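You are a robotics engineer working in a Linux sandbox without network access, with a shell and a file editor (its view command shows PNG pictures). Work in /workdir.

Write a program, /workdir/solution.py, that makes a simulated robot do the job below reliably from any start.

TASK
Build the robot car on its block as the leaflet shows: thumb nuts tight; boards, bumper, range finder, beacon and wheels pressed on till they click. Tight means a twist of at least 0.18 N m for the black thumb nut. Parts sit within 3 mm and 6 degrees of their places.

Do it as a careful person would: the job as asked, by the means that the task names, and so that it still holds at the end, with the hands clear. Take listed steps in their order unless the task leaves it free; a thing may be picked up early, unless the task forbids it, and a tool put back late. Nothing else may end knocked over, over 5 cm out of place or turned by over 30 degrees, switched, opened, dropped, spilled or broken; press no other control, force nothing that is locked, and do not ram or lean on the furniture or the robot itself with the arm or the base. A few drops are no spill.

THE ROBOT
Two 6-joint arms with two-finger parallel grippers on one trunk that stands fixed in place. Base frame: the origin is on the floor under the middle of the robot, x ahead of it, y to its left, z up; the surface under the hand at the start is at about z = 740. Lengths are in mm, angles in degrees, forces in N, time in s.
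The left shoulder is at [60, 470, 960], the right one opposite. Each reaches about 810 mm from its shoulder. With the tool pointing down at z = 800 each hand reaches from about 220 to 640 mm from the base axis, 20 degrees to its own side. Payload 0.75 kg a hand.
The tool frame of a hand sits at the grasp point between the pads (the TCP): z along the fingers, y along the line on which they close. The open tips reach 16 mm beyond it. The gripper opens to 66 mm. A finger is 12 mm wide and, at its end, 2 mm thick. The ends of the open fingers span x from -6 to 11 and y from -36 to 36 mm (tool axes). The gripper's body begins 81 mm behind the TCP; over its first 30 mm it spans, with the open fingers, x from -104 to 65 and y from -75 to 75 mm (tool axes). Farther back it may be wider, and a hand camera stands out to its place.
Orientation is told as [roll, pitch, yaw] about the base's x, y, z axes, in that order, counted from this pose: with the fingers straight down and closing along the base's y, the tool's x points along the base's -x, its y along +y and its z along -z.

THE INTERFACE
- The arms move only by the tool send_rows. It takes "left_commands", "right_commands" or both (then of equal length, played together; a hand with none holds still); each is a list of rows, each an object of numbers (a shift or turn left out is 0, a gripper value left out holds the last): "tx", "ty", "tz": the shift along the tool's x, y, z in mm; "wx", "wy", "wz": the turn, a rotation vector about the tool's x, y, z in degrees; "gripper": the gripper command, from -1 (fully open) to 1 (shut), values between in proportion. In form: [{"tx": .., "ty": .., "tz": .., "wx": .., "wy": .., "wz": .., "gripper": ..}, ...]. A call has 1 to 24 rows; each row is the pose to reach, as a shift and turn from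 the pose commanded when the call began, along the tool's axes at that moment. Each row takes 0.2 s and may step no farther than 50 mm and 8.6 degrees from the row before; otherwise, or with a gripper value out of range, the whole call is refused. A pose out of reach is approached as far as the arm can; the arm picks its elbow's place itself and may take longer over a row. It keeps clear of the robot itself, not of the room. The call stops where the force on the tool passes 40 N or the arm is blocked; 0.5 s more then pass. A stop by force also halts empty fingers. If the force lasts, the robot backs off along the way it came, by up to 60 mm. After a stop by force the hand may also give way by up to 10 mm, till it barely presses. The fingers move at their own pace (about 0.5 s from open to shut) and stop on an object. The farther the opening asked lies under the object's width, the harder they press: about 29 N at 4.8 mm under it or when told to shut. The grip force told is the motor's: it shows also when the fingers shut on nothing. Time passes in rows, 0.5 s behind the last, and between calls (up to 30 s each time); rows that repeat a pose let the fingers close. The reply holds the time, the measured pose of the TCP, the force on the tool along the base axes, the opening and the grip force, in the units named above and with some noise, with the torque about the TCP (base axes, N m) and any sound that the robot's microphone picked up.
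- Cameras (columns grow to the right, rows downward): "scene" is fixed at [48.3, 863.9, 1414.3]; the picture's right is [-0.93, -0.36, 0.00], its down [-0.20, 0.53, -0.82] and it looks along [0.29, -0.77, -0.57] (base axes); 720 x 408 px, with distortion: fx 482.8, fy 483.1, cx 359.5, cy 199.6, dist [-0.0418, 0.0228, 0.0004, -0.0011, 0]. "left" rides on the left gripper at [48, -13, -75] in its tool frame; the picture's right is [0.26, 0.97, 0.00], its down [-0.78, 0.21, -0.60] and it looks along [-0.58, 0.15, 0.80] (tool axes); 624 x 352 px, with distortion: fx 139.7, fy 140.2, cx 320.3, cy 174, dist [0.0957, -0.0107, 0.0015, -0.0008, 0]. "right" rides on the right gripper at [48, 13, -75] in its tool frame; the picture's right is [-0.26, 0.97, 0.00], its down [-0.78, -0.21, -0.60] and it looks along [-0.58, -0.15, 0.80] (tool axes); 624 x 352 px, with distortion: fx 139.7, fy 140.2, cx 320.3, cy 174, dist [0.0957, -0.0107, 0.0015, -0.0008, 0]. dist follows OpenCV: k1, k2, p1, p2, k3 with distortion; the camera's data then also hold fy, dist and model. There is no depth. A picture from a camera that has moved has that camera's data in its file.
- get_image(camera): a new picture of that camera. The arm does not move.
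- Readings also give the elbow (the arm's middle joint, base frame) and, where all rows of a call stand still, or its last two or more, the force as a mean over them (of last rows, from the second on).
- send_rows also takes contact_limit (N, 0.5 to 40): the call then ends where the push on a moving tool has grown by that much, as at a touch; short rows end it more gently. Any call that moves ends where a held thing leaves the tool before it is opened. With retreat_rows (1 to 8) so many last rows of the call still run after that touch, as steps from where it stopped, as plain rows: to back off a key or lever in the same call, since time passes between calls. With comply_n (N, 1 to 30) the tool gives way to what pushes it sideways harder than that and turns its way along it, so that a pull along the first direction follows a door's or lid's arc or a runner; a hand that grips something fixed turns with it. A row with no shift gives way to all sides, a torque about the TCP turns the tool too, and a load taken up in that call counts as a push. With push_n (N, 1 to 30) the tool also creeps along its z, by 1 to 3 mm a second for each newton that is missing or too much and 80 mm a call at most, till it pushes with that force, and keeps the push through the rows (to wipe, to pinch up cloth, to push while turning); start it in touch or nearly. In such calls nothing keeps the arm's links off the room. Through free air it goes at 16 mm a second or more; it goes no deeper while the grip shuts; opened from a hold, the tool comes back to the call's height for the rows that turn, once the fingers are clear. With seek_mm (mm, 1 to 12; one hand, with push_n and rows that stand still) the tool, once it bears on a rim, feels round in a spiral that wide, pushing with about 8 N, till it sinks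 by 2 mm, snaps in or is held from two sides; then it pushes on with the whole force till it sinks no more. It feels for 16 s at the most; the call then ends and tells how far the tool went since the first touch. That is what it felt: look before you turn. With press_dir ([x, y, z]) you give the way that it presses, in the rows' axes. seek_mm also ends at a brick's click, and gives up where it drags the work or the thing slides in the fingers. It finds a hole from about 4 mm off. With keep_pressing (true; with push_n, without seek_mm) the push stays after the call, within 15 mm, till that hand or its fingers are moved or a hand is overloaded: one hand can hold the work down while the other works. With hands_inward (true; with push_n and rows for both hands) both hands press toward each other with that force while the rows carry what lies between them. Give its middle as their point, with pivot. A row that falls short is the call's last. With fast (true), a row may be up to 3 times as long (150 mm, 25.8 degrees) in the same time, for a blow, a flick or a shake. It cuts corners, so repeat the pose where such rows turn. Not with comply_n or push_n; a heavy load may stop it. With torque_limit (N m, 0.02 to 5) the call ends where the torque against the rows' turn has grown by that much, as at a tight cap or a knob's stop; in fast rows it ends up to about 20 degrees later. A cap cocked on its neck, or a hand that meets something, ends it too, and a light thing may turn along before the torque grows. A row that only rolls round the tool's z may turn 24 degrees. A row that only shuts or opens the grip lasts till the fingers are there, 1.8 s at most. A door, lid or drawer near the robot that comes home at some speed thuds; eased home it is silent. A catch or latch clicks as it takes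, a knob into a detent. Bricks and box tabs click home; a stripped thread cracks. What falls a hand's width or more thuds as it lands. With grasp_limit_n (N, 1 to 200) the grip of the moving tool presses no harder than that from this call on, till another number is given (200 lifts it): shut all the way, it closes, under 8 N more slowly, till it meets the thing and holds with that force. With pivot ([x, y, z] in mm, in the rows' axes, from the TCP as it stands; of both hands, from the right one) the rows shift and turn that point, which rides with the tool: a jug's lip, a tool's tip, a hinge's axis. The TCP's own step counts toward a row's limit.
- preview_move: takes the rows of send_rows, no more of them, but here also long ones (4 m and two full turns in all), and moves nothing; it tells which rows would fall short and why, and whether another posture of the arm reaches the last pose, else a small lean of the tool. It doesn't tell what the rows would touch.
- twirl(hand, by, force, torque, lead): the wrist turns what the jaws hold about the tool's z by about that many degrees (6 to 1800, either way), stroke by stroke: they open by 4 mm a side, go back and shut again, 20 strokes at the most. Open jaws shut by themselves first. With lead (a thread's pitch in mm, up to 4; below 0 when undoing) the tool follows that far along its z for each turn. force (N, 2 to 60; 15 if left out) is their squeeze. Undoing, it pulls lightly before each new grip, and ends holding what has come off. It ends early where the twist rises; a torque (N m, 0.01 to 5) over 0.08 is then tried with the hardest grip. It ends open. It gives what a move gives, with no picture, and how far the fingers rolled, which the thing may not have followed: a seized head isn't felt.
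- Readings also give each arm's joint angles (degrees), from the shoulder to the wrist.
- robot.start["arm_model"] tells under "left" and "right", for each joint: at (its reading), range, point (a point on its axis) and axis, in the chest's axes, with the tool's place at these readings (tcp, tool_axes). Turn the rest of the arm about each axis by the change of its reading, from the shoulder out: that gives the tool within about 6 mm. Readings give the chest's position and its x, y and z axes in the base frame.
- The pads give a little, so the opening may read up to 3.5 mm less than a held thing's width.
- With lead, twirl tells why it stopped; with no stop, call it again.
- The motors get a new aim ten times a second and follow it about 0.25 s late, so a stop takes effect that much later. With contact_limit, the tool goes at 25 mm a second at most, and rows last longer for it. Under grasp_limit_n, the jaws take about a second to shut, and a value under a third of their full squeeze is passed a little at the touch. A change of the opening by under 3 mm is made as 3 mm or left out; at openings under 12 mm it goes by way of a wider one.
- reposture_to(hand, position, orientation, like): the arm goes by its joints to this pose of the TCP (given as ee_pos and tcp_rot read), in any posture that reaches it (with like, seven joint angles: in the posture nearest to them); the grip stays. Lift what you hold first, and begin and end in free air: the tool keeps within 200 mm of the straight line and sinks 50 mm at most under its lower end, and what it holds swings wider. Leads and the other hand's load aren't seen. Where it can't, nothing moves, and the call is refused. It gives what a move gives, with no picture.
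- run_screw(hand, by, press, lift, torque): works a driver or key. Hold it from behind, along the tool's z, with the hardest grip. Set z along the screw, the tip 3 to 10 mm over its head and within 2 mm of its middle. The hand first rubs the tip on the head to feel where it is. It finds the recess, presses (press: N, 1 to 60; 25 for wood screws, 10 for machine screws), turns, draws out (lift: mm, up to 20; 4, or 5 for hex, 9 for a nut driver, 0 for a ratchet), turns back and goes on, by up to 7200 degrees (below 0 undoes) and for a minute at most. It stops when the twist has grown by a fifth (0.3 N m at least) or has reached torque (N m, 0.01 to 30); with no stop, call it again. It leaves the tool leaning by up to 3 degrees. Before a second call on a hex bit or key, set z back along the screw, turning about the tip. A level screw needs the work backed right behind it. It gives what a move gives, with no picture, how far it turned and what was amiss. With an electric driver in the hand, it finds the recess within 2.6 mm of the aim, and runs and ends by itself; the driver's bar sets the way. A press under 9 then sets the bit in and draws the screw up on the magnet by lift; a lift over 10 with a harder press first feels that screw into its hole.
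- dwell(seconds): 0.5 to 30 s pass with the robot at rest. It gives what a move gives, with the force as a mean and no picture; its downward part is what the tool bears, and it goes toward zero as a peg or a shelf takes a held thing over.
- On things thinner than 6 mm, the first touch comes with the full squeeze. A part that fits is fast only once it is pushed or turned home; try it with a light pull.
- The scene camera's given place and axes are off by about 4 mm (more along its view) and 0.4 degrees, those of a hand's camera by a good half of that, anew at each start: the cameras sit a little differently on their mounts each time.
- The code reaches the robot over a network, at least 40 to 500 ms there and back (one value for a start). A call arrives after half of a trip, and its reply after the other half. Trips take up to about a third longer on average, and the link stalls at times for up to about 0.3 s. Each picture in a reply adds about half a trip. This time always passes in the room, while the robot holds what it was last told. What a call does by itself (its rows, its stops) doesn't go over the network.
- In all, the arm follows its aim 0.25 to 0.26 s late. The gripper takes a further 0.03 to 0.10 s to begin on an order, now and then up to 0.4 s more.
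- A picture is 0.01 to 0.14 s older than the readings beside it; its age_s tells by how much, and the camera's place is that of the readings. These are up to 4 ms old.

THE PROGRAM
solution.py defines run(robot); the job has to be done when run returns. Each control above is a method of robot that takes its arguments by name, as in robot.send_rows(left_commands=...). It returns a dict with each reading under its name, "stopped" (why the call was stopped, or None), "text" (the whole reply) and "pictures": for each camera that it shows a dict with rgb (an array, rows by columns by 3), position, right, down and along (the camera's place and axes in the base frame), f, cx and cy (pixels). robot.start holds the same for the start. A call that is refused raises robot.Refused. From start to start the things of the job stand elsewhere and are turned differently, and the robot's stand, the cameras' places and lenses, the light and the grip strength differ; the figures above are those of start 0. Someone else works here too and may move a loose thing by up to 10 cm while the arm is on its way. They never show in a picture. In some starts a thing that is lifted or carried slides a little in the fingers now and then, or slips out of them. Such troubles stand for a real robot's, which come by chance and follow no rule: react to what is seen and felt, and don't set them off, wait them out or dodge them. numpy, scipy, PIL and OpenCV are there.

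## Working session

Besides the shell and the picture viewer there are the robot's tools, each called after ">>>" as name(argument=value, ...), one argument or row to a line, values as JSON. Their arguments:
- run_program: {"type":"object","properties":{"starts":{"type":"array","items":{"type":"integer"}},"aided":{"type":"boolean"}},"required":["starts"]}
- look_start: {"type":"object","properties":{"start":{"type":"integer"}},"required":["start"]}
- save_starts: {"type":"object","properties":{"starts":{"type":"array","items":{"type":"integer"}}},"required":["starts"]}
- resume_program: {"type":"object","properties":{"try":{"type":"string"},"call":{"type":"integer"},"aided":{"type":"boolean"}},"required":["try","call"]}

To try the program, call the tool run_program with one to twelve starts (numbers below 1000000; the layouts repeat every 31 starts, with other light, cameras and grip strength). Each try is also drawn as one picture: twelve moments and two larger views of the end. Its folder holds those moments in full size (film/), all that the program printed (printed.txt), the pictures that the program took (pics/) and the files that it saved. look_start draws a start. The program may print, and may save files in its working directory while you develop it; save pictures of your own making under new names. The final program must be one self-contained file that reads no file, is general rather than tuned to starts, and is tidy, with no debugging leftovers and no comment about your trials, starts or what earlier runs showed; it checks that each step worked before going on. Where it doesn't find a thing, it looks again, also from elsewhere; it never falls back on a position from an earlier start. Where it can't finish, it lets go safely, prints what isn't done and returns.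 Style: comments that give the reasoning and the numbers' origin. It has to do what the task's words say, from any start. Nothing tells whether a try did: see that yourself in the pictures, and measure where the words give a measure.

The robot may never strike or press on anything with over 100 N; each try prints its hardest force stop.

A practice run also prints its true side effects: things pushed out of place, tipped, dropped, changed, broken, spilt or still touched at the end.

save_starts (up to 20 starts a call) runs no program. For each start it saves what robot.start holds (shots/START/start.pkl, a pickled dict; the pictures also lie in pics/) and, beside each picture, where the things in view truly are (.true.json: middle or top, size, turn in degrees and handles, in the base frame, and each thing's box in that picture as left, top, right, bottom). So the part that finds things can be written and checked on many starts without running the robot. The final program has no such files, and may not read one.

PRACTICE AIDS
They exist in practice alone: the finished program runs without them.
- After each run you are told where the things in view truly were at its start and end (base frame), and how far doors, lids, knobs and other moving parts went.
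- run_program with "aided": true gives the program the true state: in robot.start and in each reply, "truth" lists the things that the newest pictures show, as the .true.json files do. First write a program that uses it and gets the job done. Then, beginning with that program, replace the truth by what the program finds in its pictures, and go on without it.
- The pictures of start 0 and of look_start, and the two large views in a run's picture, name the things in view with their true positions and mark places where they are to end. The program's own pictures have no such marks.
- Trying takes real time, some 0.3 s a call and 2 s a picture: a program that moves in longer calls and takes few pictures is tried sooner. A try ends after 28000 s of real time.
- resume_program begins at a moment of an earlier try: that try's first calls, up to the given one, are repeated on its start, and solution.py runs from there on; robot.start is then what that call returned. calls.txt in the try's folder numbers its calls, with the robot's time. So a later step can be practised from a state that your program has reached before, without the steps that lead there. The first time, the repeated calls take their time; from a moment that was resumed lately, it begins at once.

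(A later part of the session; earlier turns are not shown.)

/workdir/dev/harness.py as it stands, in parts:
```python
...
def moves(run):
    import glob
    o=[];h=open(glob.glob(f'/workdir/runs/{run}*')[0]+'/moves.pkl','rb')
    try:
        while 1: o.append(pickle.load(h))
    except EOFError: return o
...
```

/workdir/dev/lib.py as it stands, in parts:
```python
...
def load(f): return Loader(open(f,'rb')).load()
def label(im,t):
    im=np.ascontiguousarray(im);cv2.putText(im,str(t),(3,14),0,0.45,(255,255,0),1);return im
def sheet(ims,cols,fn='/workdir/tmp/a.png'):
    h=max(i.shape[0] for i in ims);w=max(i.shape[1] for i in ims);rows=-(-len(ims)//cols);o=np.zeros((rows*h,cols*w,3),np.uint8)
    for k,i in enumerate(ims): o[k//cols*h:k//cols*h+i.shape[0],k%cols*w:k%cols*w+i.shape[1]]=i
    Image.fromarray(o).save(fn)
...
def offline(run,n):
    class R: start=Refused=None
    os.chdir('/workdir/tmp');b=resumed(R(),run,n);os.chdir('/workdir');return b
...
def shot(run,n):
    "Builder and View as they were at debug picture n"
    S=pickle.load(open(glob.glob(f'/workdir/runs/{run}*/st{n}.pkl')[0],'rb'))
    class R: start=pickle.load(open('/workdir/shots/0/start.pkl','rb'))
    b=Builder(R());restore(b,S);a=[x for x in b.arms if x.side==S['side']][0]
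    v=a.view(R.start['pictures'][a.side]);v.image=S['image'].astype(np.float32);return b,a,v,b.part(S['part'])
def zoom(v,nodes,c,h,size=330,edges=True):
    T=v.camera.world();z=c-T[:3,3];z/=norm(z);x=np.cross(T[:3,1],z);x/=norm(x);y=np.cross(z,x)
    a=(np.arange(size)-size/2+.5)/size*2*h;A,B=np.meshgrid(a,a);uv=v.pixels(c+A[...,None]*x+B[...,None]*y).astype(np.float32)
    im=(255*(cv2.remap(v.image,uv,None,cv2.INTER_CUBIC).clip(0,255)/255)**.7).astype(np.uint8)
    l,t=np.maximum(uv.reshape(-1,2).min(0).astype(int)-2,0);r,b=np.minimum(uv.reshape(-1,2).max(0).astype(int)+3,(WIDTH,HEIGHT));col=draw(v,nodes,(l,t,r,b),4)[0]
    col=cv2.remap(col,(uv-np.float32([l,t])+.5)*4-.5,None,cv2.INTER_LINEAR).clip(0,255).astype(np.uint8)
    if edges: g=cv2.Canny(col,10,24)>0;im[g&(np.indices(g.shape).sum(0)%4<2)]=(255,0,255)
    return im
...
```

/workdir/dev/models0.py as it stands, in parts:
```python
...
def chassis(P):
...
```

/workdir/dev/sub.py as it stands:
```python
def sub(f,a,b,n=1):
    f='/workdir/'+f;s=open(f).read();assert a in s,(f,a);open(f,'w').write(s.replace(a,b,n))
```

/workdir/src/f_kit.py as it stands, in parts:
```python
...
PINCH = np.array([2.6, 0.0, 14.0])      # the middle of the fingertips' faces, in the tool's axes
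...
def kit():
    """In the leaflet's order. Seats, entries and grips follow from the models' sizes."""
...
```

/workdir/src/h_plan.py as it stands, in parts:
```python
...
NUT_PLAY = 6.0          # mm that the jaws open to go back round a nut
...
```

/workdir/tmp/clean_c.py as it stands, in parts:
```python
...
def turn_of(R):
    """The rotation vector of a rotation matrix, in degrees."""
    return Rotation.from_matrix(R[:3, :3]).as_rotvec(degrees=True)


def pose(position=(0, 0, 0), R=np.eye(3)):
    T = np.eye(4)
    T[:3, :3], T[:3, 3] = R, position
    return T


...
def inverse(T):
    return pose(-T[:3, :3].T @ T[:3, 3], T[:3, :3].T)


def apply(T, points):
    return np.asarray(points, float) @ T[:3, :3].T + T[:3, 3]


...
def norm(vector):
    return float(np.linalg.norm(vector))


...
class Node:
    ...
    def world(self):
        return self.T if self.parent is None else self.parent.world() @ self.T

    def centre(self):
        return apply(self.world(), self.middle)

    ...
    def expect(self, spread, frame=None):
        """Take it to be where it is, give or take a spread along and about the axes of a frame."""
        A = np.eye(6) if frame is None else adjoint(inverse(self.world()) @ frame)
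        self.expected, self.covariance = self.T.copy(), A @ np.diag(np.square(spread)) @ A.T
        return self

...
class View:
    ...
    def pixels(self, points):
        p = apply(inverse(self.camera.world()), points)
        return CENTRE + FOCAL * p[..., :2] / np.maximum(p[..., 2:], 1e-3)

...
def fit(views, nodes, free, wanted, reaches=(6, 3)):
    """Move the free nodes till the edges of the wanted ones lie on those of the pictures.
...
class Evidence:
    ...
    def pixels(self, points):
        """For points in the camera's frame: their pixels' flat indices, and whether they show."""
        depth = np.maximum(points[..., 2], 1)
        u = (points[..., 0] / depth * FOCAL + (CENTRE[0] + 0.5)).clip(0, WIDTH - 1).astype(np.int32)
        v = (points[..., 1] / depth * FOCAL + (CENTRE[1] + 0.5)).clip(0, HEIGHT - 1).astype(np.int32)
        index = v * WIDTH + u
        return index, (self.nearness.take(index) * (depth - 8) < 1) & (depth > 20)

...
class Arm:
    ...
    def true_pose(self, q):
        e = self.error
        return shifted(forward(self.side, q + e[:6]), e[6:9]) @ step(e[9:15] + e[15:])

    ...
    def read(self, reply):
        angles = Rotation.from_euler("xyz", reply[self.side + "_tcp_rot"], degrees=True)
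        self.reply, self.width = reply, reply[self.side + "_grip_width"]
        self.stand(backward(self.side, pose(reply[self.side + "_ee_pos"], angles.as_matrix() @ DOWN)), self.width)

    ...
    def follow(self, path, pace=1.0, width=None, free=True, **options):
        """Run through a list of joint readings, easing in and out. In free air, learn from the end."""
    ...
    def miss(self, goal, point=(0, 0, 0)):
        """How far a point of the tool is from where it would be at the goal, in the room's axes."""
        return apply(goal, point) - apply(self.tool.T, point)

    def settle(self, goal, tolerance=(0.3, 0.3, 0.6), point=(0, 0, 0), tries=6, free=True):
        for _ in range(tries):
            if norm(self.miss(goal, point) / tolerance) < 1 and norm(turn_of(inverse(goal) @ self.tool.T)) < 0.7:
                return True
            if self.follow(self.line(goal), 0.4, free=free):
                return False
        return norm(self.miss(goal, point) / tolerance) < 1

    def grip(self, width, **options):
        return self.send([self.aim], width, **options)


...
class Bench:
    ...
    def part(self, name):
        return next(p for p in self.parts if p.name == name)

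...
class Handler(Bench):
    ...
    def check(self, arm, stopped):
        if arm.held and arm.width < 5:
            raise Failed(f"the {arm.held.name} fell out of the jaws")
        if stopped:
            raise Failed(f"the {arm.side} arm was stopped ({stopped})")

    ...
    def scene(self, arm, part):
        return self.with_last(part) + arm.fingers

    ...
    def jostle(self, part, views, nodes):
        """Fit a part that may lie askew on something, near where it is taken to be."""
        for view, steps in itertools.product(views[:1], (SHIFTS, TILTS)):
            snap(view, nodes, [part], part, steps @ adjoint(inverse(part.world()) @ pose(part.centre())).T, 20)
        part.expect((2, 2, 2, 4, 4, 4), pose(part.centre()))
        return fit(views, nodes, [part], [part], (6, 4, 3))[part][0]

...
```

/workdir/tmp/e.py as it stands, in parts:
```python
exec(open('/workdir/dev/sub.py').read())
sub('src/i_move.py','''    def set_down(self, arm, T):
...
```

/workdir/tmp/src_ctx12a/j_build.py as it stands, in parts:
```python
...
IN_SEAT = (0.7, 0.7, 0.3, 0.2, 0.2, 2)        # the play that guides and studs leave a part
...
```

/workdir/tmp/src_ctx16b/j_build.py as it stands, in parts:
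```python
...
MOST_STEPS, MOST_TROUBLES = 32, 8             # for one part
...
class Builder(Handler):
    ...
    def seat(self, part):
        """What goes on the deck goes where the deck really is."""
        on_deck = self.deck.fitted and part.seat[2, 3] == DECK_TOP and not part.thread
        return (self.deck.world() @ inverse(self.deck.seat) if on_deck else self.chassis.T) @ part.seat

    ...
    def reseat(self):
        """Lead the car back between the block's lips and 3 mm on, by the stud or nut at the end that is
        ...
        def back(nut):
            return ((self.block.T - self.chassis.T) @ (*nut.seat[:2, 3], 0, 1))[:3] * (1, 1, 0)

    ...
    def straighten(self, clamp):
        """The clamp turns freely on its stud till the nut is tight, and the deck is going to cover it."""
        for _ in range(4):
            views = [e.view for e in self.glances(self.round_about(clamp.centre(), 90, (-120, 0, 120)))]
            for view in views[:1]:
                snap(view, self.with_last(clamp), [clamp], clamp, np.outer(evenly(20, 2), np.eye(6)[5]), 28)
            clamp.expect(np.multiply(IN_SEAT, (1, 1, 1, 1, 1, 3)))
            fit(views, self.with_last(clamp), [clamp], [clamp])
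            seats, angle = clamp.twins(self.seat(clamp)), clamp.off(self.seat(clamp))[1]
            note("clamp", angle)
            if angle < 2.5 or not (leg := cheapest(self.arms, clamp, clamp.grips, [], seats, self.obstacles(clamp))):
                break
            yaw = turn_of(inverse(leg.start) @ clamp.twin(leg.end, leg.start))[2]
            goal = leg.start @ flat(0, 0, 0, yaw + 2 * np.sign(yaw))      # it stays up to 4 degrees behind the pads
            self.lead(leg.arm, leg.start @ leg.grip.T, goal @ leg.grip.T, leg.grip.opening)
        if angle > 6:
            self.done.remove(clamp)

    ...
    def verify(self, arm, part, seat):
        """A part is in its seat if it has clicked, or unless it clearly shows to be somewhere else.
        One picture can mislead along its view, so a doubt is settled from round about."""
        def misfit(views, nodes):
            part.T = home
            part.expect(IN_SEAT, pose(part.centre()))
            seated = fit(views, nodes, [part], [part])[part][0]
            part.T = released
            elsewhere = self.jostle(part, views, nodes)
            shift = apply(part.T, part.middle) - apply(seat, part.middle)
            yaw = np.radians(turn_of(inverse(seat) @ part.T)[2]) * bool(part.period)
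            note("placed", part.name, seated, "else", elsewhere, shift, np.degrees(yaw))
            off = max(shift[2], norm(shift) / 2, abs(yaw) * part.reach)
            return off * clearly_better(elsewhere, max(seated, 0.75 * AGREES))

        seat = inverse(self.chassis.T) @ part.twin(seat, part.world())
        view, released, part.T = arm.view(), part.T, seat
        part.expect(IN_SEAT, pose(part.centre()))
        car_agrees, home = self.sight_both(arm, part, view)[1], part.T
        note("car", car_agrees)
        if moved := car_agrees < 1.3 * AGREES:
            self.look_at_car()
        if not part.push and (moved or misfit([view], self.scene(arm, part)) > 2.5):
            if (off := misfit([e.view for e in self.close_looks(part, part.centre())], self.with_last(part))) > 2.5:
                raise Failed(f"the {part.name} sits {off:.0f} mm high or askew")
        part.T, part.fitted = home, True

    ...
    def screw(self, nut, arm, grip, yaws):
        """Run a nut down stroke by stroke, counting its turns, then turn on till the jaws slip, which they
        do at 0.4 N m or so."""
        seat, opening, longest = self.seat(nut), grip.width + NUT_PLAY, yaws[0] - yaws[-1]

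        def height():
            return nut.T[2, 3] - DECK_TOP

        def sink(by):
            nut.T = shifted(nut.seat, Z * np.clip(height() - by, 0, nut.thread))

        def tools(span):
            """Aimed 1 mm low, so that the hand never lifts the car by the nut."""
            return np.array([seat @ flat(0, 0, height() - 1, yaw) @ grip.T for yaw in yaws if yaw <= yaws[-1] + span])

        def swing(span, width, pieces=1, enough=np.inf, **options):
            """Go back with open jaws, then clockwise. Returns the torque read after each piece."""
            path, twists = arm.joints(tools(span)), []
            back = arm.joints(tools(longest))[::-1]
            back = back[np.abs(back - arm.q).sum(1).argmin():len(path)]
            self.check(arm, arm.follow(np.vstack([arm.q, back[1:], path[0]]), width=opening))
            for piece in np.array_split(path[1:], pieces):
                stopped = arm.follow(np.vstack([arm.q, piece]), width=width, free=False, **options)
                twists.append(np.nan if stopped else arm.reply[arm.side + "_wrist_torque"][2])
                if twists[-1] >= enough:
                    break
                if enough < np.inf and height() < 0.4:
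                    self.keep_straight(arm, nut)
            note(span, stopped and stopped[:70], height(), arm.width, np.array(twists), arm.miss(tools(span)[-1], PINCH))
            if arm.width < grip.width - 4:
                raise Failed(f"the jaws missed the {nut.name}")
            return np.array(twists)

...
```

```bash
cd /workdir && sed -n 30,52p src/b_models.py; sed -n 86,104p src/b_models.py; sed -n 150,155p src/f_kit.py; python - <<'E'
exec(open('dev/lib.py').read())
ims=[]
for n in (66,86,143):
    try:
        b,a,v,p=shot('079_start30',n)
    except Exception as e: print(n,e); continue
    m=b.part('left motor');c=apply(b.chassis.T@m.seat,m.middle)
    nodes=b.scene(a,p)
    ims+= [label(zoom(v,nodes,c,60,420,False),n),label(zoom(v,nodes,c,60,420,True),n)]
sheet(ims[0::2]+ims[1::2],len(ims)//2)
E
grep -h "^placed.*motor " runs/07[379]*/notes.txt | grep -v clamp | awk '{print}' | cut -c1-80 | sort -t'[' -k2 | awk -F'[][]' '{split($2,a," "); if (a[1]^2+a[2]^2+a[3]^2>5) print}'
```

```text
    neck, hip, rump, corner = P(-45), P(92), P(104), P(5.9)
    solids = [prism(mirrored([(-end, narrow - corner), (corner - end, narrow), (end - corner, narrow),
                              (end, narrow - corner)]), under, BLUE),
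              prism(mirrored([(P(-56.9), narrow), (neck, wide), (hip, wide), (rump, narrow)]), under, BLUE)]
    solids += bay(P(-110), P(-94), P(20.9), P(5.5), (0, P(5.1)))               # bumper
    solids += bay(P(-63.5), P(-18.5), P(22.4), P(7.5), (0, P(5.6)))            # driver board
    solids += bay(P(-11.6), P(21.5), P(29.9), P(8.5), (0, P(9)))               # cell pack
    nose, tail, inner, outer, high = P(24.2), P(91), P(31.9), P(51.9), (0, P(7.8))
    rails, slot, pitch, lane = ((P(44), P(51.9)), (P(71), P(89))), P(-28.5), P(20), P(45.5)
    for s in SIDES:                                             # motor bays and slots
        solids += [box(xs, (s * inner, s * outer), high, BLACK) for xs in ((nose - 2, nose), (tail, tail + 2))]
        solids += [box(xs, (s * a, s * b), high, BLACK) for xs in rails
                   for a, b in ((inner - 2, inner), (outer, outer + 2))]
        solids += [box((slot + k * pitch - 5.5, slot + k * pitch + 5.5), (s * (lane - 1.5), s * (lane + 1.5)),
                       (0, 0.05), (120, 135, 145)) for k in range(3)]
    return solids


def stud_model():
    """Only the threaded ends can be seen well: the polished shanks mirror the chassis."""
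    radius, ends = P(3.1), (P(44), P(57))
    return [rod((s * 75, 0), radius, ends, LIGHT) for s in SIDES]

def motor_model(s):
    """s is the side of the car that it goes on; the long end of its shaft points there."""
    half, neck, can, cap, flats, strap = P(9.1), P(-4.6), P(-15.4), P(-25.6), P(8.5), P(9.2)

    def barrel(xs, radius, colour):
        return prism(np.clip(circle((0, 11), radius), (-flats, 0), (flats, 23)), xs, colour, 0)

    low, high, r = P(7.8), P(14.1), P(9.5)
    return [prism(rounded((neck, P(32.3)), (0, P(21.6)), 2.5), (-half, half), YELLOW, 1),
            barrel((can, neck), P(10.3), YELLOW), barrel((cap, can), r, STEEL), barrel((P(-30.6), cap), r, DARK),
            box((P(-32.2), can), (-strap, strap), (low, high), (165, 165, 160)),
            rod((P(20.9), 11), 2.7, (s * P(-14), s * P(21.6)), WHITE, 1, 10)]


def clamp_model():
    half, under, top, block_end = P(11.2), 5, P(10), P(31)
    tab, inner, outer = P(5.9), P(16.1), P(39.9)
    return [prism(rounded((-half, half), (-51, 51), P(6.2)), (under, top), GREY),
            box((-half, half), (-block_end, block_end), (0, under), GREY),
def kit():
    """In the leaflet's order. Seats, entries and grips follow from the models' sizes."""
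    motor = (pinches(Y, 18.2, [(4, 0, 14), (9, 0, 16), (-9, 0, 14), (-20, 0, 13.5), (-27, 0, 14.5), (28, 0, 17)])
             + pinches(Z, 21.6, [(6, 0, 11)], cost=1, slants=[0]) + fetches(Y, 18.2, (28, 0, 4.6), (-27, 0, 7.5)))
    clamp = (pinches(X, 22.4, grid([0], (0, 12, -12, 24, -24), (5.5, 7)))
             + fetches(X, 22.4, *grid([0], (42, -42), [7.5]))
placed left motor 0.43 else 0.45 [ 1.92 -0.59 -1.31] -0.76
placed left motor 0.46 else 0.47 [ 2.03  0.37 -1.77] -2.19
placed left motor 0.48 else 0.49 [ 2.8  -0.34 -1.8 ] -0.04
placed right motor 0.44 else 0.42 [ 3.06 -0.26 -0.56] -0.49
placed left motor 0.44 else 0.47 [ 3.66 -0.52 -1.65] -0.23
placed right motor 0.39 else 0.43 [ 3.77 -0.27 -0.93] 0.88
placed left motor 0.36 else 0.40 [ 4.22  0.2  -0.99] 0.73
```

View /workdir/tmp/a.png

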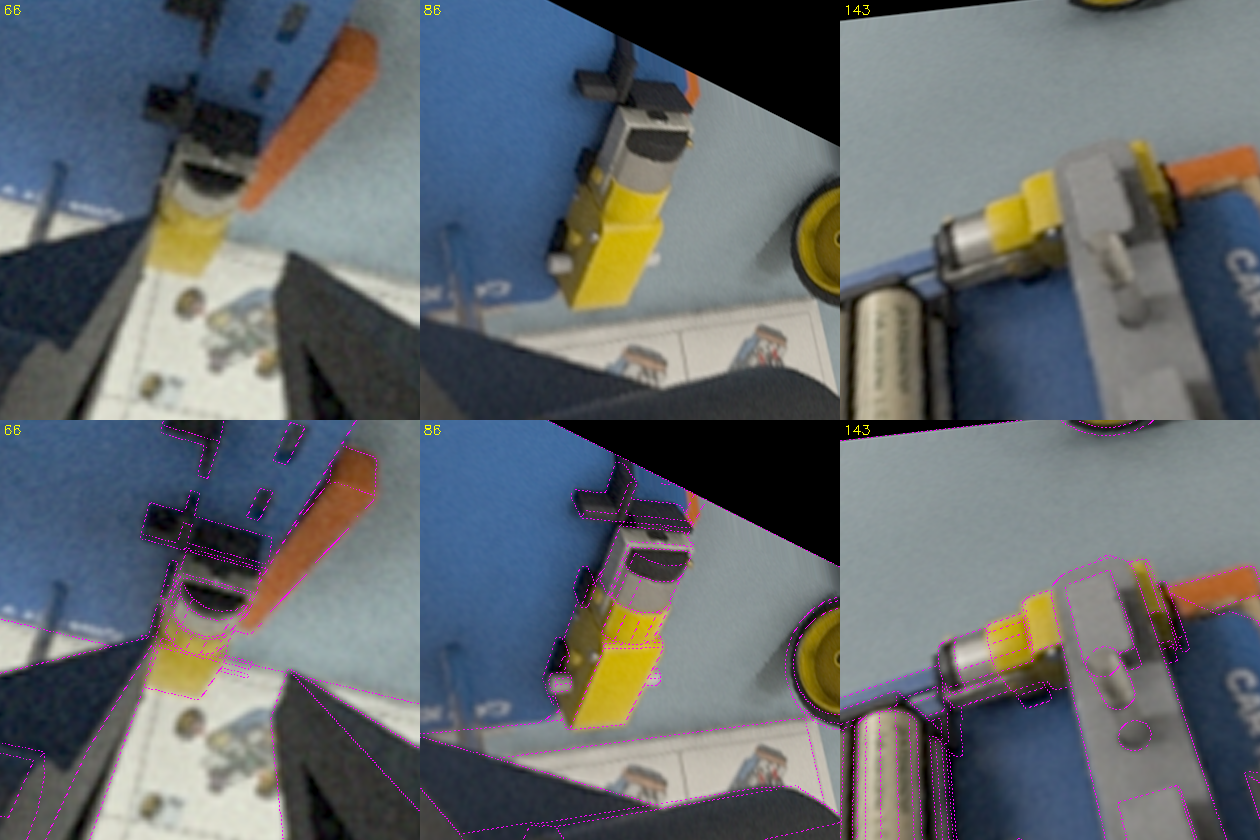

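```bash
cd /workdir && sed -n '70,$p' dev/lib.py | head -30; python - <<'E'
exec(open('dev/lib.py').read())
M=pickle.load(open('runs/079_start24/moves.pkl','rb'))
print(len(M),type(M[0]),M[-60] if not isinstance(M[0],dict) else {k:(np.round(v,1) if isinstance(v,np.ndarray) and v.size<20 else str(v)[:80]) for k,v in M[-60].items()})
E
grep -n "checkpoint" runs/079_start24/notes.txt | tail -3; grep -n "LOWEST\b.*=\|^LIMITS\|^STIFFNESS\|^LAG\|^SCATTER\|JOINT_PACE" src/*.py | head; sed -n '/def balanced/,/def relax/p' src/e_arm.py
```

```text
        S=pickle.load(open(f,'rb'))
        if name in S['part'] and held in (None,any(a[2] for a in S['arms'])): o.append((f.split('/')[-2],int(f.split('st')[-1][:-4])))
    return o
def drawn(v,nodes,c,h,size=330):
    w=copy.copy(v);w.image=soften(draw(v,nodes)[0],2,.6);return zoom(w,[],c,h,size,False)
def evid(b,S):
    restore(b,S);a=[x for x in b.arms if x.side==S['side']][0]
    v=a.view(START.start['pictures'][a.side]);v.image=S['image'].astype(np.float32);return Evidence(v,b.known(),a.fingers)
START=start_of(0)
def drops(pat='05'):
    return sorted(glob.glob(f'/workdir/runs/{pat}*/drop*.pkl'),key=lambda f:(f.split('/')[-2],int(f.split('drop')[-1][:-4])))
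def dropped(f):
    D=pickle.load(open(f,'rb'));b=Builder(START);far=[evid(b,S) for S in D['far']];close=[evid(b,S) for S in D['close']]
    return b,b.part(D['part']),far,close,D
def glanced(run,first,count):
    "Builder and the evidence of so many glances from call first on"
    ns=sorted(n for n in (int(f.split('gl')[-1][:-4]) for f in glob.glob(f'/workdir/runs/{run}*/gl*.pkl')) if n>=first)[:count]
    b=Builder(START);return b,[evid(b,pickle.load(open(glob.glob(f'/workdir/runs/{run}*/gl{n}.pkl')[0],'rb'))) for n in ns],ns
def taken(run):
    "call number -> picture"
    run=glob.glob(f'/workdir/runs/{run}*')[0];gi=[int(l.split()[0]) for l in open(run+'/calls.txt') if l.split()[-1]=='get_image']
    ps=[p for p in sorted(pictures(run),key=lambda p:p['n']) if p['n']>0];return dict(zip(gi[-len(ps):],ps))
def replay(b,ps):
    o=[]
    for p in ps:
        a=[x for x in b.arms if x.side==p['side']][0];see(a,p);v=a.view(p);b.sight_car(a,v,(5,3));o.append(Evidence(v,b.known(),a.fingers))
    return o
def searches(run):
    "(last debug picture, the one after the search) for each trouble that led to a search"
    o=[];last=None;wait=False
167:== checkpoint 269 short spacer
186:== checkpoint 303 deck
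255:== checkpoint 427 front nut
src/e_arm.py:12:LOWEST, HIGHEST = np.array([-170, -95, 24, -168, 20, -168]), np.array([170, 69.5, 170, 168, 120, 168])
src/e_arm.py:13:LIMITS = LOWEST - 4, HIGHEST + (4, 0.7, 4, 4, 4, 4)      # for corrections and retreats, which aren't planned
src/e_arm.py:14:JOINT_PACE = np.array([7, 4.5, 8, 12, 12, 16])      # degrees a row; faster moves trip the force stop
src/e_arm.py:18:LAG = np.array([[0, 0.11], [-1.3, 0.91], [-0.36, 0.36], [0, 0.26], [-0.05, 0.17], [0, 0.2]])
src/e_arm.py:19:LAG_SPREAD = np.array([[0.02, 0.02], [0.12, 0.08], [0.08, 0.08], [0.15, 0.07], [0.12, 0.05], [0.08, 0.06]])
src/e_arm.py:20:SCATTER = np.array([0.45, 0.45, 0.45, 0.12, 0.12, 0.12])      # of where the tool comes to rest
src/e_arm.py:21:STIFFNESS = np.array([70, 265, 227, 66, 66, 14])              # N m per radian, from the torques read in a push
src/e_arm.py:236:        rows = [max(self.rows(a, b), *np.abs(b - a) / JOINT_PACE, 1e-6) for a, b in zip(path, path[1:])]
    def balanced(self):
        """The aim at which the arm just carries itself where it is."""
        return self.q + self.trailing(self.q, np.zeros(6)) @ self.lag

    def relax(self, kept=0.0):Traceback (most recent call last):
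  File "<stdin>", line 3, in <module>
KeyError: 0
```

```bash
cd /workdir && grep -n "def moves" -A12 dev/lib.py | head -30; grep -n "moves\|MOVES" dev/harness.py | head; sed -n 255,284p runs/079_start24/notes.txt | cut -c1-140; python - <<'E'
exec(open('dev/lib.py').read())
M=pickle.load(open('runs/079_start24/moves.pkl','rb'))
print(type(M),len(M)); k=list(M)[-5:];print(k); print(M[k[0]])
E
```

```text
68:        with open('moves.pkl','ab') as h: pickle.dump(dict(n=a.robot.n,side=a.side,q0=q0,a0=a0,aims=np.array(aims),q=a.q.copy(),lag=a.lag.copy(),F=a.reply[a.side+'_contact_force'],M=a.reply[a.side+'_wrist_torque'],t=a.reply['time'],held=a.held and a.held.name,stopped=r),h)
71:def moves(run):
73:    o=[];h=open(glob.glob(f'/workdir/runs/{run}*')[0]+'/moves.pkl','rb')
== checkpoint 427 front nut
leg rear nut right 8.56 True lean [54, 54] [ 0.  0. 10.] slant 0 
there? rear nut 0.67 else 0.66 0.34 0.00
  #429 see 0.61/51 block 0.31 tool [0.2 -0.3 -0.2 -0.1 0.0 0.1] part [0.4 0.2 -0.1 -0.0 -0.0 0.2]
  #431 see 0.59/58 block 0.35 tool [-0.0 -0.1 -0.2 -0.0 0.0 0.0] part [-0.6 -0.2 -0.1 -0.0 -0.0 0.1]
gripping rear nut [-0.57 -0.04  0.17]
width 24.40 25.40
SLID rear nut 0.35 [0.83 0.35] [-2.28 -0.12  4.7  -0.   -0.56  0.08] 24.40
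  #436 see 0.40/46 block 0.38 tool [0.1 -0.0 -0.1 -0.0 0.0 0.0] part [-0.1 0.2 0.1 -0.0 0.2 -0.0]
  #439 see 0.45/41 deck 0.68 tool [-0.8 0.6 0.6 0.0 -0.0 0.1] part [0.0 0.0 -0.1 -0.0 0.1 -0.0]
  #441 see 0.33/35 deck 0.55 tool [0.0 0.0 0.1 0.0 0.0 0.0] part [0.0 0.0 -0.1 -0.0 -0.1 -0.0]
peck [0 0 0] [ 2.09  0.78 12.44]
peck [0 0 0] [ 2.84  1.29 11.35]
peck [1.02 0.59 0.  ] [ 2.59  0.8  11.68]
  #451 see 0.35/32 deck 0.59 tool [-0.7 0.3 0.2 0.0 -0.0 0.1] part [0.0 0.0 -0.0 -0.0 -0.0 -0.0]
peck [-1.02 -0.59  0.  ] [ 1.47  0.66 13.51]
peck [0.   1.18 0.  ] [ 2.91  1.76 11.52]
peck [-0.   -1.18  0.  ] [ 1.88  0.25 12.86]
  #461 see 0.36/33 deck 0.62 tool [-0.7 0.3 0.5 0.0 -0.0 0.0] part [0.0 -0.0 -0.0 -0.0 -0.0 -0.0]
peck [-1.02  0.59  0.  ] [ 0.87  1.71 13.37]
peck [ 1.02 -0.59  0.  ] [ 3.33  0.11 12.69]
peck [0 0 1] [ 2.5   0.89 12.19]
  #471 see 0.32/31 deck 0.61 tool [-0.5 0.3 0.4 0.0 -0.0 0.0] part [-0.0 -0.0 0.0 -0.0 0.0 -0.0]
peck [ 0  0 -1] [ 1.6   0.67 13.35]
peck [ 2.06  0.6  -1.  ] [3.34 1.39 8.35]
lowered 4.58
  #480 see 0.58/37 deck 0.63 tool [-0.8 -0.4 1.0 0.0 0.0 0.1] part [0.1 0.2 -0.1 0.0 0.0 -0.0]
car 0.52
placed rear nut 0.65 else 0.63 [ 3.86  1.46 -1.56] -0.00
stroke right 48.00 -308 -336 5.95
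<class 'dict'> 12
['F', 'M', 't', 'held', 'stopped']
[8.1, -1.0, 3.5]
```

```bash
cd /workdir && python - <<'E'
exec(open('dev/lib.py').read())
np.set_printoptions(precision=2,suppress=True,linewidth=200)
b=offline('079_start24',427);a=[x for x in b.arms if x.side=='right'][0]
for m in moves('079_start24'):
    if 484<=m['n']<=520:
        p=apply(a.true_pose(m['q']),PINCH)
        print(m['n'],len(m['aims']),p.round(1),'q',m['q'].round(1),'lead',(m['aims'][-1]-m['q'])[:5].round(2),'F',m['F'],m['lag'][2:6].round(2),'STOP' if m['stopped'] else '')
m=[m for m in moves('079_start24') if m['n'] in (494,495,496,497)]
for x in m: print(x['n'],x['q0'],'\n',x['aims'][:,:5].T)
E
```

```text
484 2 [641.8  -6.  843.7] q [ 41.9  67.2  29.  -20.2  41.4  29.5] lead [-0.28 -0.93 -0.24  0.42 -0.49] F [-2.4, -2.4, 2.8] [-1.38  0.9  -0.52  0.49] 
485 9 [642.6  -5.8 848. ] q [ 34.4  65.9  30.7  23.1  39.9 -29.3] lead [-0.06 -0.25 -0.94 -0.38 -0.21] F [-25.1, -16.2, 4.8] [-1.38  0.9  -0.52  0.49] 
486 9 [642.1  -5.2 847.9] q [ 41.9  66.7  29.2 -19.8  41.1  29. ] lead [ 0.08  0.08 -1.19 -0.28  0.15] F [-23.0, -20.5, 8.1] [-1.21  0.92 -0.48  0.48] 
487 9 [639.9  -3.5 840.3] q [ 34.8  67.   29.6  22.   40.6 -27.9] lead [-0.42 -0.8  -0.35  0.43 -0.76] F [-24.4, -15.2, 2.8] [-1.21  0.92 -0.48  0.48] 
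488 9 [641.4  -5.5 840.6] q [ 41.8  67.5  28.8 -19.4  41.3  28.9] lead [ 0.08 -0.49 -1.46 -0.61  0.03] F [-20.6, -19.8, 2.3] [-1.32  0.91 -0.53  0.49] 
489 9 [641.   -3.6 844.2] q [ 34.7  66.5  30.2  22.6  39.9 -28.3] lead [-0.36 -0.4  -1.05 -0.1  -0.37] F [-28.0, -17.8, 5.2] [-1.32  0.91 -0.53  0.49] 
490 9 [642.3  -5.1 844.3] q [ 41.9  67.5  28.2 -20.1  41.7  29.2] lead [-0.05 -0.47 -0.89 -0.08 -0.45] F [-22.6, -22.3, 5.0] [-1.27  0.92 -0.54  0.49] 
491 9 [640.2  -3.2 841.8] q [ 34.8  66.6  30.2  22.   39.9 -28. ] lead [-0.53 -0.5  -1.05  0.33 -0.46] F [-21.9, -13.4, 5.6] [-1.27  0.92 -0.54  0.49] 
492 9 [641.8  -5.  841.6] q [ 42.   67.8  28.  -20.   41.7  29.2] lead [-0.1  -0.81 -0.79 -0.11 -0.6 ] F [-25.4, -23.0, 4.1] [-1.32  0.91 -0.59  0.5 ] 
493 9 [644.7  -4.  850.4] q [ 34.6  66.5  29.3  22.1  39.9 -28.1] lead [-0.31 -0.42 -0.23  0.26 -0.57] F [-15.8, -9.4, 6.2] [-1.32  0.91 -0.59  0.5 ] 
494 9 [644.2  -4.5 850.6] q [ 41.8  66.8  28.9 -20.   40.7  28.8] lead [ 0.08  0.52 -1.49 -0.06  0.62] F [-11.2, -11.7, 7.5] [-1.05  0.93 -0.48  0.48] 
495 9 [639.4  -4.2 837.6] q [ 34.8  66.3  31.6  22.6  39.  -28.9] lead [-0.52  0.08 -2.37 -0.18  0.56] F [-25.8, -15.0, 3.1] [-1.05  0.93 -0.48  0.48] 
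496 9 [641.1  -5.7 837.8] q [ 41.9  67.6  29.1 -19.9  41.   29.3] lead [-0.04 -0.51 -1.88 -0.14  0.28] F [-21.9, -21.7, 2.6] [-1.26  0.92 -0.62  0.51] 
497 9 [641.7  -3.2 844.3] q [ 34.7  66.9  29.3  21.9  40.4 -27.4] lead [-0.54 -0.73 -0.22  0.6  -0.82] F [-29.8, -20.5, 8.3] [-1.26  0.92 -0.62  0.51] 
498 9 [643.1  -4.9 844.8] q [ 41.8  67.8  27.5 -19.5  41.9  28.4] lead [-0.02 -0.69 -0.22 -0.58 -0.68] F [-21.5, -19.9, 4.1] [-1.22  0.92 -0.6   0.5 ] 
499 9 [639.7  -3.6 840.1] q [ 34.8  66.3  31.3  22.3  39.1 -28.8] lead [-0.67 -0.03 -2.22  0.2   0.34] F [-27.4, -16.4, 4.3] [-1.22  0.92 -0.6   0.5 ] 
500 9 [641.7  -5.4 840.5] q [ 41.9  67.7  28.5 -19.7  41.4  28.9] lead [-0.1  -0.6  -1.39 -0.21 -0.18] F [-23.4, -22.3, 2.9] [-1.3   0.92 -0.71  0.52] 
501 9 [645.   -4.  850.7] q [ 34.4  66.5  29.5  22.8  39.7 -28.7] lead [-0.33 -0.34 -0.52 -0.18 -0.24] F [-20.5, -13.7, 7.3] [-1.3   0.92 -0.71  0.52] 
502 9 [644.7  -4.2 850.6] q [ 41.9  67.8  26.7 -19.8  42.2  28.7] lead [-0.08 -0.46  0.62 -0.24 -0.77] F [-21.1, -18.5, 8.2] [-1.04  0.93 -0.56  0.49] 
503 9 [639.8  -3.8 837.1] q [ 34.8  67.2  29.8  22.1  40.3 -28.3] lead [-0.63 -0.75 -0.58  0.4  -0.66] F [-26.5, -15.9, 3.8] [-1.04  0.93 -0.56  0.49] 
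504 9 [641.2  -5.6 837.4] q [ 41.8  67.8  28.6 -19.4  41.3  28.8] lead [-0.07 -0.76 -1.31 -0.61 -0.13] F [-21.5, -20.6, 1.0] [-1.29  0.92 -0.59  0.5 ] 
505 9 [640.2  -2.9 841.6] q [ 34.8  66.8  30.   22.5  40.1 -28.4] lead [-0.67 -0.64 -0.83  0.14 -0.63] F [-29.4, -18.4, 4.9] [-1.29  0.92 -0.59  0.5 ] 
506 9 [641.9  -5.1 842.1] q [ 41.8  67.5  28.5 -19.4  41.3  28.6] lead [-0.11 -0.5  -1.25 -0.59 -0.27] F [-22.2, -21.4, 2.9] [-1.34  0.91 -0.6   0.5 ] 
508 9 [640.9  -4.6 843.5] q [ 34.7  66.1  31.   22.4  39.5 -28. ] lead [-0.54  0.01 -1.93  0.03 -0.19] F [-29.6, -19.0, 6.2] [-1.34  0.91 -0.6   0.5 ] 
509 9 [642.7  -4.4 844.3] q [ 41.9  68.3  26.5 -19.4  42.6  27.8] lead [-0.13 -0.76 -0.14 -0.59 -1.23] F [-27.5, -23.9, 7.4] [-1.22  0.92 -0.72  0.52] 
510 9 [639.9  -3.5 842.1] q [ 34.8  66.   31.6  22.4  39.  -28.7] lead [-0.78  0.26 -2.61  0.09  0.29] F [-28.2, -16.9, 4.3] [-1.22  0.92 -0.72  0.52] 
511 9 [642.1  -5.3 842.1] q [ 41.8  67.4  28.9 -19.5  41.   28.5] lead [-0.11 -0.08 -2.02 -0.42  0.03] F [-25.3, -23.1, 4.1] [-1.18  0.92 -0.86  0.54] 
512 9 [640.4  -2.9 841.1] q [ 34.8  66.5  30.8  22.7  39.2 -28.7] lead [-0.79 -0.15 -2.05 -0.1   0.08] F [-29.7, -18.6, 5.0] [-1.18  0.92 -0.86  0.54] 
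513 9 [642.1  -4.9 841.9] q [ 41.9  67.4  29.  -20.   40.8  28.9] lead [-0.23 -0.18 -2.16 -0.06  0.29] F [-12.8, -10.5, 3.5] [-1.24  0.92 -0.91  0.55] 
514 9 [641.1  -4.2 844.2] q [ 34.6  66.   31.4  23.   39.  -29.1] lead [-0.7   0.31 -2.68 -0.46  0.3 ] F [-30.0, -18.9, 5.9] [-1.24  0.92 -0.91  0.55] 
516 9 [641.9  -4.  845.2] q [40.  65.  33.  -9.9 36.8 13.9] lead [  1.61   2.41  -6.3  -10.3    4.33] F [5.8, 6.4, 1.2] [-1.11  0.93 -1.01  0.57] STOP
517 8 [640.9  -3.2 842.4] q [ 34.7  66.7  30.1  22.6  39.8 -28.5] lead [-0.79 -0.26 -1.52 -0.14 -0.44] F [-31.9, -19.4, 5.4] [-1.11  0.93 -1.01  0.57] 
518 7 [641.2  -1.3 841.9] q [38.  64.5 34.8  4.2 34.1 -4.2] lead [-0.53 -2.75  0.14 -0.43 -0.72] F [13.7, 12.3, -7.4] [-1.12  0.93 -1.01  0.57] 
519 6 [644.4  -2.9 845.1] q [39.8 65.3 32.9 -9.4 35.6 14.2] lead [-0.27 -0.75 -0.49 -0.4  -0.2 ] F [-4.7, -3.8, 2.9] [-1.12  0.93 -1.01  0.57] 
520 6 [646.2  -5.7 845.1] q [ 41.6  67.8  27.9 -20.   40.7  28.5] lead [-0.01 -0.44 -1.2  -0.22  0.35] F [-18.4, -18.3, 2.8] [-1.12  0.93 -1.01  0.57] 
494 [ 34.56  66.51  29.34  22.13  39.94 -28.06] 
 [[ 34.25  35.08  36.06  37.5   38.91  40.39  41.37  41.86  41.86]
 [ 66.09  63.6   62.55  61.82  64.02  65.09  66.49  67.35  67.35]
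 [ 29.12  31.13  33.75  35.23  34.04  31.9   29.11  27.38  27.38]
 [ 22.39  19.36  14.2    5.19  -4.04 -12.86 -17.82 -20.07 -20.07]
 [ 39.38  37.77  35.42  33.75  34.49  36.87  39.64  41.27  41.27]]
495 [ 41.78  66.83  28.87 -20.01  40.65  28.78] 
 [[ 41.86  40.99  40.    38.53  37.13  35.69  34.73  34.25  34.25]
 [ 67.35  64.01  62.95  61.92  61.84  64.68  65.76  66.42  66.42]
 [ 27.38  30.41  32.96  35.05  35.21  32.74  30.57  29.25  29.25]
 [-20.07 -17.54 -12.23  -3.4    5.81  14.78  20.02  22.44  22.44]
 [ 41.27  38.65  36.28  33.96  33.77  35.95  38.19  39.52  39.52]]
496 [ 34.77  66.34  31.62  22.62  38.96 -28.89] 
 [[ 34.25  35.15  35.99  37.44  38.86  40.34  41.34  41.83  41.83]
 [ 66.42  63.32  62.38  61.62  63.76  64.83  66.23  67.1   67.1 ]
 [ 29.25  32.16  33.57  35.09  33.9   31.76  28.95  27.21  27.21]
 [ 22.44  19.78  14.52   5.46  -3.85 -12.75 -17.76 -20.03 -20.03]
 [ 39.52  37.32  35.51  33.78  34.48  36.85  39.64  41.28  41.28]]
497 [ 41.87  67.61  29.09 -19.89  41.01  29.35] 
 [[ 41.83  41.02  40.02  38.54  37.11  35.66  34.69  34.21  34.21]
 [ 67.1   64.24  62.81  61.73  61.61  64.42  65.51  66.17  66.17]
 [ 27.21  30.31  32.71  34.89  35.11  32.6   30.42  29.09  29.09]
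 [-20.03 -17.6  -12.55  -3.66   5.66  14.74  20.05  22.49  22.49]
 [ 41.28  38.93  36.43  34.02  33.75  35.93  38.19  39.53  39.53]]
```

```bash
cd /workdir && grep -h "^stroke" runs/079_start57/notes.txt runs/077_start26/notes.txt; sed -n '/def let_go/,/def set_down/p' src/i_move.py; sed -n '/def install/,/def refit/p' src/j_build.py; grep -n "def close_looks" -A22 src/*.py | cut -d- -f3- | head -30; grep -n "def jostle" -A16 src/*.py | cut -d- -f3-
```

```text
stroke left 36.00 -328 -480 5.95
stroke left 18.00 -324 -484 5.10
stroke left 48.00 -12 -36 5.63
    def let_go(self, arm, opening, parent=None):
        """The arm eases off first, or it would spring away and take the part along."""
        if not (arm.held and arm.held.clicked):      # after a click it has done so
            arm.relax()
        if arm.held:
            arm.held.attach(parent)
        arm.held = None
        arm.grip(opening)
        arm.follow(arm.line(backed(arm.tool.T, STANDOFF)), 0.4)

    def set_down(self, arm, T):
    def install(self, part):
        """After any trouble the hand is freed and the part looked for anew."""
        handled, troubles, failed = part, 0, None
        for _ in range(MOST_STEPS):
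            self.leg = None
            try:
                if not (handled.found and part.found):
                    self.recover(part if handled.found else handled)
                    if failed and norm(failed.part.centre() - apply(failed.start, failed.part.middle)) < 8:
                        failed.part.distrust(failed.grip)      # it lies as before, so the same would happen again
                    failed = None
                    continue
                self.reseat()
                if part.axis[1] and not part.votes:
                    self.face_out(part)
                leg = self.leg = self.next_leg(part)
                handled = leg.part
                note("leg", handled.name, leg.arm.side, leg.cost, leg.last, "lean", [round(np.degrees(np.arccos(-(T @ leg.grip.T)[2, 2].clip(-1, 1)))) for T in (leg.start, leg.end)], apply(leg.grip.T, PINCH), "slant", leg.grip.slant, "ROUGH" * leg.grip.rough)
                if self.approach(leg):
                    self.pick(leg.arm, leg.part, leg.grip)
                    if leg.last:
                        return self.insert(leg.arm, part, part.twin(self.seat(part), leg.end))
                    self.set_down(leg.arm, leg.end)
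            except Failed as trouble:
                print(f"Trouble: {trouble}.")
                note("TROUBLE", trouble)
                if failed := self.leg:
                    self.withdraw(failed)
                handled.found, troubles = False, troubles + (1 if self.leg else 3)      # a search is thorough
                if troubles >= MOST_TROUBLES:
                    break
        raise Failed(f"the {part.name} couldn't be fitted")

    def refit(self):
src/i_move.py:179:    def close_looks(self, part, place):
        return self.glances(self.round_about(place, 20 + part.radius, (-135, -45, 45, 135)))

    def leads(self, part, evidence, spots):
        """Poses over these spots of the table, on it or on something, where something unknown shows."""
        spots = spots[(spots[:, 0] > TABLE_AREA[0][0])]
        cells = np.vstack([spots + Z * (TABLE_TOP + z) for z in range(6, 140, 6)])
        cells = cells[oddness(evidence, cells) > 0.6]
        room = np.min([distance(node.solids, apply(inverse(node.world()), cells))
                       for node in self.known() if node is not self.leaflet], 0)
        cells = cells[(room > 2) & (room < part.radius)]
        return Sieve(evidence, part).leads(cells) if len(cells) else []

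    def follow_chassis(self, evidence):
        """The chassis lies loose between lips of its block that are 3 mm high. A part that jams, or jaws
        that slip round a tight nut, may draw it out."""
        was, fits = self.chassis.T, []
        views = sorted((e.view for e in evidence), key=lambda view: norm(view.camera.T[:3, 3] - was[:3, 3]))[:3]
        for self.chassis.T, spread, reaches in ((self.block.T, IN_SEAT, (5, 3)), (self.block.T, ON_LIP, (12, 8, 5, 3)),
                                                (was, ON_LIP, (20, 14, 10, 6, 3))):
            self.chassis.expect(spread)
            fits.append((self.pooled(fit(views, self.known(), [self.chassis], self.car(), reaches)), self.chassis.T))
        agreement, T = max(fits, key=lambda f: f[0])
src/i_move.py:140:    def jostle(self, part, views, nodes):
        """Fit a part that may lie askew on something, near where it is taken to be."""
        for view, steps in itertools.product(views[:1], (SHIFTS, TILTS)):
            snap(view, nodes, [part], part, steps @ adjoint(inverse(part.world()) @ pose(part.centre())).T, 20)
        part.expect((2, 2, 2, 4, 4, 4), pose(part.centre()))
        return fit(views, nodes, [part], [part], (6, 4, 3))[part][0]

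    def around(self, place, radius, pitch=4):
        cells = lattice((-radius, radius), (-radius, radius), pitch)
        return cells[np.linalg.norm(cells, axis=1) <= radius] + (*place[:2], 0)

    def still_there(self, arm, part, view):
        """Whether no other place near by suits the part clearly better than the one remembered."""
        evidence = [Evidence(view, self.with_last(part)[:-1], arm.fingers)]
        remembered, places = part.T, self.around(part.centre(), MOVED) + Z * part.raised()
        stayed = self.fit_on_table(part, remembered, evidence, (12, 6, 3))
        there = part.Tgrep: runs/077_start26/notes.txt: No such file or directory
```

```bash
cd /workdir && python - <<'E'
exec(open('dev/sub.py').read())
sub('src/j_build.py','''        if not part.push and (moved or misfit([view], self.scene(arm, part)) > 2.5):
''','''        # A part that was held at one end may have swung in the jaws and rest on its bay's wall with the other.
        swings = part.entry < 15 and abs((apply(inverse(part.grip.T), part.middle))[0]) > 13
        if not part.push and (moved or swings or misfit([view], self.scene(arm, part)) > 2.5):
''')
sub('src/j_build.py','swings = part.entry < 15 and abs((apply(inverse(part.grip.T), part.middle))[0]) > 13',
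 'lever = np.cross(apply(part.grip.T, PINCH) - part.middle, part.grip.T[:3, 1])[2]\n        swings = part.entry < 15 and abs(lever) > 15')
sub('src/j_build.py','''        for _ in range(4):
            self.reseat()
            if not (way''','''        for _ in range(MOST_TROUBLES):
            self.reseat()
            if not (way''')
sub('src/j_build.py','''        seat, opening, longest = self.seat(nut), grip.width + NUT_PLAY, yaws[0] - yaws[-1]
''','''        seat, opening, longest = self.seat(nut), grip.width + NUT_PLAY, yaws[0] - yaws[-1]
        pace = 1.0 if longest > 45 else 0.35      # short strokes are those of a stretched arm, which overshoots
''')
sub('src/j_build.py','''            self.check(arm, arm.follow(np.vstack([arm.q, back[1:], path[0]]), width=opening))
''','''            self.check(arm, arm.follow(np.vstack([arm.q, back[1:], path[0]]), pace, opening))
            if norm(arm.miss(tools(span)[0], PINCH)) > 3:
                arm.settle(tools(span)[0], (2, 2, 2), PINCH, 3)
''')
sub('src/j_build.py','arm.follow(np.vstack([arm.q, piece]), width=width, free=False, **options)','arm.follow(np.vstack([arm.q, piece]), pace, width, False, **options)')
E
python dev/build.py tmp/full.py; python - <<'E'
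exec(open('dev/lib.py').read())
for p in kit():
    if not p.push and p.entry<15: print(p.name,p.entry,sorted({round(abs(np.cross(apply(g.T,PINCH)-p.middle,g.T[:3,1])[2])) for g in p.grips if not g.fetch}))
for n in (86,89,91,96,98):
    b,a,v,p=shot('079_start30',n);m=b.part('left motor');nodes=b.scene(a,p)
    m.T=m.seat.copy();m.expect(IN_SEAT,pose(m.centre()));s=fit([v],nodes,[m],[m])[m][0];m.T=m.seat.copy();e=b.jostle(m,[v],nodes)
    print(n,round(s,2),round(e,2),(apply(m.T,m.middle)-apply(m.seat,m.middle)).round(1),turn_of(inverse(m.seat)@m.T).round(1))
E
grep -n "^def clearly_better" -A5 src/*.py; grep -h "^leg .*motor [lr].*True" runs/07[379]*/notes.txt | grep -v clamp| sed 's/.*\] \[/[/' | sort | uniq -c
```

```text
2875 lines
left motor 8 [0, 3, 4, 5, 8, 9, 10, 19, 20, 26, 27, 28]
right motor 8 [0, 3, 4, 5, 8, 9, 10, 19, 20, 26, 27, 28]
cell pack 9 [0, 10, 20]
front nut 12.5 [0]
rear nut 12.5 [0]
86 0.57 0.56 [ 0.2 -0.3 -0.2] [-1.1 -0.  -0.2]
89 0.0 0.0 [0. 0. 0.] [0. 0. 0.]
91 0.0 0.0 [0. 0. 0.] [0. 0. 0.]
96 0.0 0.0 [0. 0. 0.] [0. 0. 0.]
98 0.0 0.0 [0. 0. 0.] [0. 0. 0.]
src/i_move.py:67:def clearly_better(agreement, than):
src/i_move.py-68-    return agreement > 1.3 * than + 0.05
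src/i_move.py-69-
src/i_move.py-70-
src/i_move.py-71-class Handler(Bench):
src/i_move.py-72-    """Moves the hands and the parts among what is known, and finds again what is lost."""
     15 [ 4.  0. 14.] slant 0 
      1 [-20.    0.   13.5] slant 0 
      1 [-20.    0.   13.5] slant 12 
      2 [-27.    0.   14.5] slant 0 
      3 [-27.    0.   14.5] slant 12 
      1 [-9.  0. 14.] slant 12 
```

```bash
cd /workdir; sed -n 55,69p runs/079_start30/notes.txt | cut -c1-130; sed -n 94,215p runs/079_start30/notes.txt | grep -v " see \|there?\|width\|^car\|gripping" | cut -c1-130 | head -60; python - <<'E'
exec(open('dev/lib.py').read())
ims=[]
for f in sorted(glob.glob('runs/079_start30/st*.pkl'),key=lambda f:int(f.split('/st')[-1][:-4])):
    n=int(f.split('/st')[-1][:-4])
    if not 60<=n<=420: continue
    b,a,v,p=shot('079_start30',n);m=b.part('left motor');c=apply(b.chassis.T@m.seat,m.middle)
    uv=v.pixels(c[None])[0];d=norm(c-v.camera.world()[:3,3])
    if 20<uv[0]<600 and 20<uv[1]<260 and d<260 and (c-v.camera.world()[:3,3])@v.camera.world()[:3,2]>0: ims.append(label(zoom(v,b.scene(a,p),c,52,250,True),f'{n} {p.name}'))
print(len(ims));sheet(ims[::max(1,len(ims)//15)][:15],5)
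E
```

```text
leg cell pack left 7.56 True lean [42, 42] [ 0. 10. 17.] slant 0 
there? cell pack 0.58 else 0.59 0.06 0.17
  #89 see 0.59/221 block 0.00 tool [0.2 -0.0 -0.2 -0.0 0.0 -0.0] part [-0.1 -0.3 -0.0 0.0 -0.0 0.1]
  #91 see 0.50/274 block 0.00 tool [-0.1 0.1 -0.1 -0.0 0.0 -0.0] part [0.5 -0.4 -0.0 0.0 0.0 0.6]
gripping cell pack [-0.11 -0.65 -0.37]
width 30.30 29.60
  #96 see 0.46/310 block 0.00 tool [0.0 0.0 0.0 0.0 0.0 0.0] part [-0.3 0.7 -0.2 -0.5 -0.0 0.1]
  #98 see 0.46/304 chass 0.48 tool [-0.4 0.1 -0.2 -0.1 0.0 0.0] part [-0.1 0.1 -0.1 0.3 -0.0 -0.1]
  #100 see 0.46/315 chass 0.47 tool [-0.1 0.0 -0.0 -0.0 0.0 0.0] part [-0.0 0.0 -0.0 -0.1 0.0 -0.0]
peck [0 0 0] [-0.63  0.9   0.01]
lowered -0.30
  #106 see 0.55/205 chass 0.53 tool [-0.1 -0.3 0.1 0.0 -0.0 0.1] part [-0.0 -0.6 0.1 -0.0 0.0 0.8]
car 0.50
placed cell pack 0.55 else 0.54 [ 0.39 -0.21  1.09] 0.31
== checkpoint 106 cell pack
leg bumper left 26.67 False lean [30, 30] [-2. 42. 13.] slant 0 ROUGH
chassis? [0.63 0.64 0.64] [-0.06  0.08  0.5   0.46 -0.49  0.28] 
chassis? [0.35 0.35 0.35] [-0.05 -0.05 -0.   -0.08 -0.02  0.05] 
examine bumper 0.83 0.57 0.05 [270.  24. 750.] [0. 0. 1.]
examine bumper 0.84 0.57 0.05 [270.  24. 750.] [0. 0. 1.]
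examine bumper 0.83 0.56 0.10 [270.  24. 750.] [0. 0. 1.]
examine bumper 0.83 0.56 0.10 [270.  24. 750.] [0. 0. 1.]
lies bumper True 1.50 [270.  24. 750.] [0. 0. 1.] 0.08
leg bumper right 5.17 True lean [18, 18] [ -2. -12.  13.] slant 0 
peck [0 0 0] [0.35 1.15 1.42]
press 9 0 None [2.8, 2.3, 12.7] [0.16, -0.1, 0.04] [-0.1  0.   0.   0.3  0.1 -0.4]
press 13 0 None [3.3, 2.8, 16.3] [0.35, 0.05, -0.03] [-0.1  0.1 -0.   0.2  0.2 -0.1]
press 17 0 None [-0.1, 0.4, 20.1] [0.6, -0.21, -0.14] [-0.1  0.1  0.1  0.2  0.2 -0.1]
press 21 1 None [7.9, 7.9, 23.0] [-0.07, 0.25, 0.14] [-0.1  0.1  0.2  0.2  0.1 -0.1]
== checkpoint 263 bumper
leg driver board left 9.35 True lean [42, 42] [0.  0.  5.5] slant 0 
short by [-2.15 -3.31  1.86]
peck [0 0 0] [-0.39  0.37  1.1 ]
press 9 0 None [-5.2, 11.0, 12.4] [-0.23, -0.37, -0.34] [-0.2  0.2 -0.1  0.6  0.4 -0.5]
press 13 1 None [-0.3, 3.1, 15.3] [-0.48, -0.33, -0.42] [-0.   0.1  0.   0.2 -0.  -0.3]
== checkpoint 288 driver board
leg long spacer left 5.16 True lean [30, 30] [ 0.  0. 28.] slant 0 
peck [0 0 0] [-0.35  0.79 47.07]
lowered 0.79
placed long spacer 0.18 else 0.16 [-1.94  3.18  3.73] 0.00
== checkpoint 313 long spacer
leg short spacer left 9.28 False lean [0, 0] [0.  0.  7.5] slant 0 
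leg short spacer right 5.87 True lean [30, 30] [0.  0.  7.5] slant 0 
peck [0 0 0] [-0.3  -0.61 21.42]
lowered 5.55
seen at 5.63
chassis? [0.38 0.38 0.38] [ 0.03  0.06 -0.1   0.01  0.03  0.02] 
placed short spacer 0.16 else 0.14 [ 0.47 -5.39 10.54] -0.00
== checkpoint 370 short spacer
clamp 0.05
leg deck right 6.21 True lean [0, 0] [-102.55  -13.2     7.7 ] slant 0 
peck [0 0 0] [-0.13  0.13  7.95]
hole -75 [-75.33   0.13   8.26]
hole 75 [74.79  0.48 10.2 ]
placed deck 0.55 else 0.71 [-0.56  0.16  3.06] -0.02
== checkpoint 403 deck
leg front nut right 3.73 True lean [12, 12] [ 0.  0. 10.] slant 0 
peck [0 0 0] [ 0.55 -0.38  5.46]
lowered 5.46
placed front nut 0.84 else 0.88 [ 0.58  0.07 -1.06] -0.00
stroke right 0.00 -156 -460 5.94
28
```

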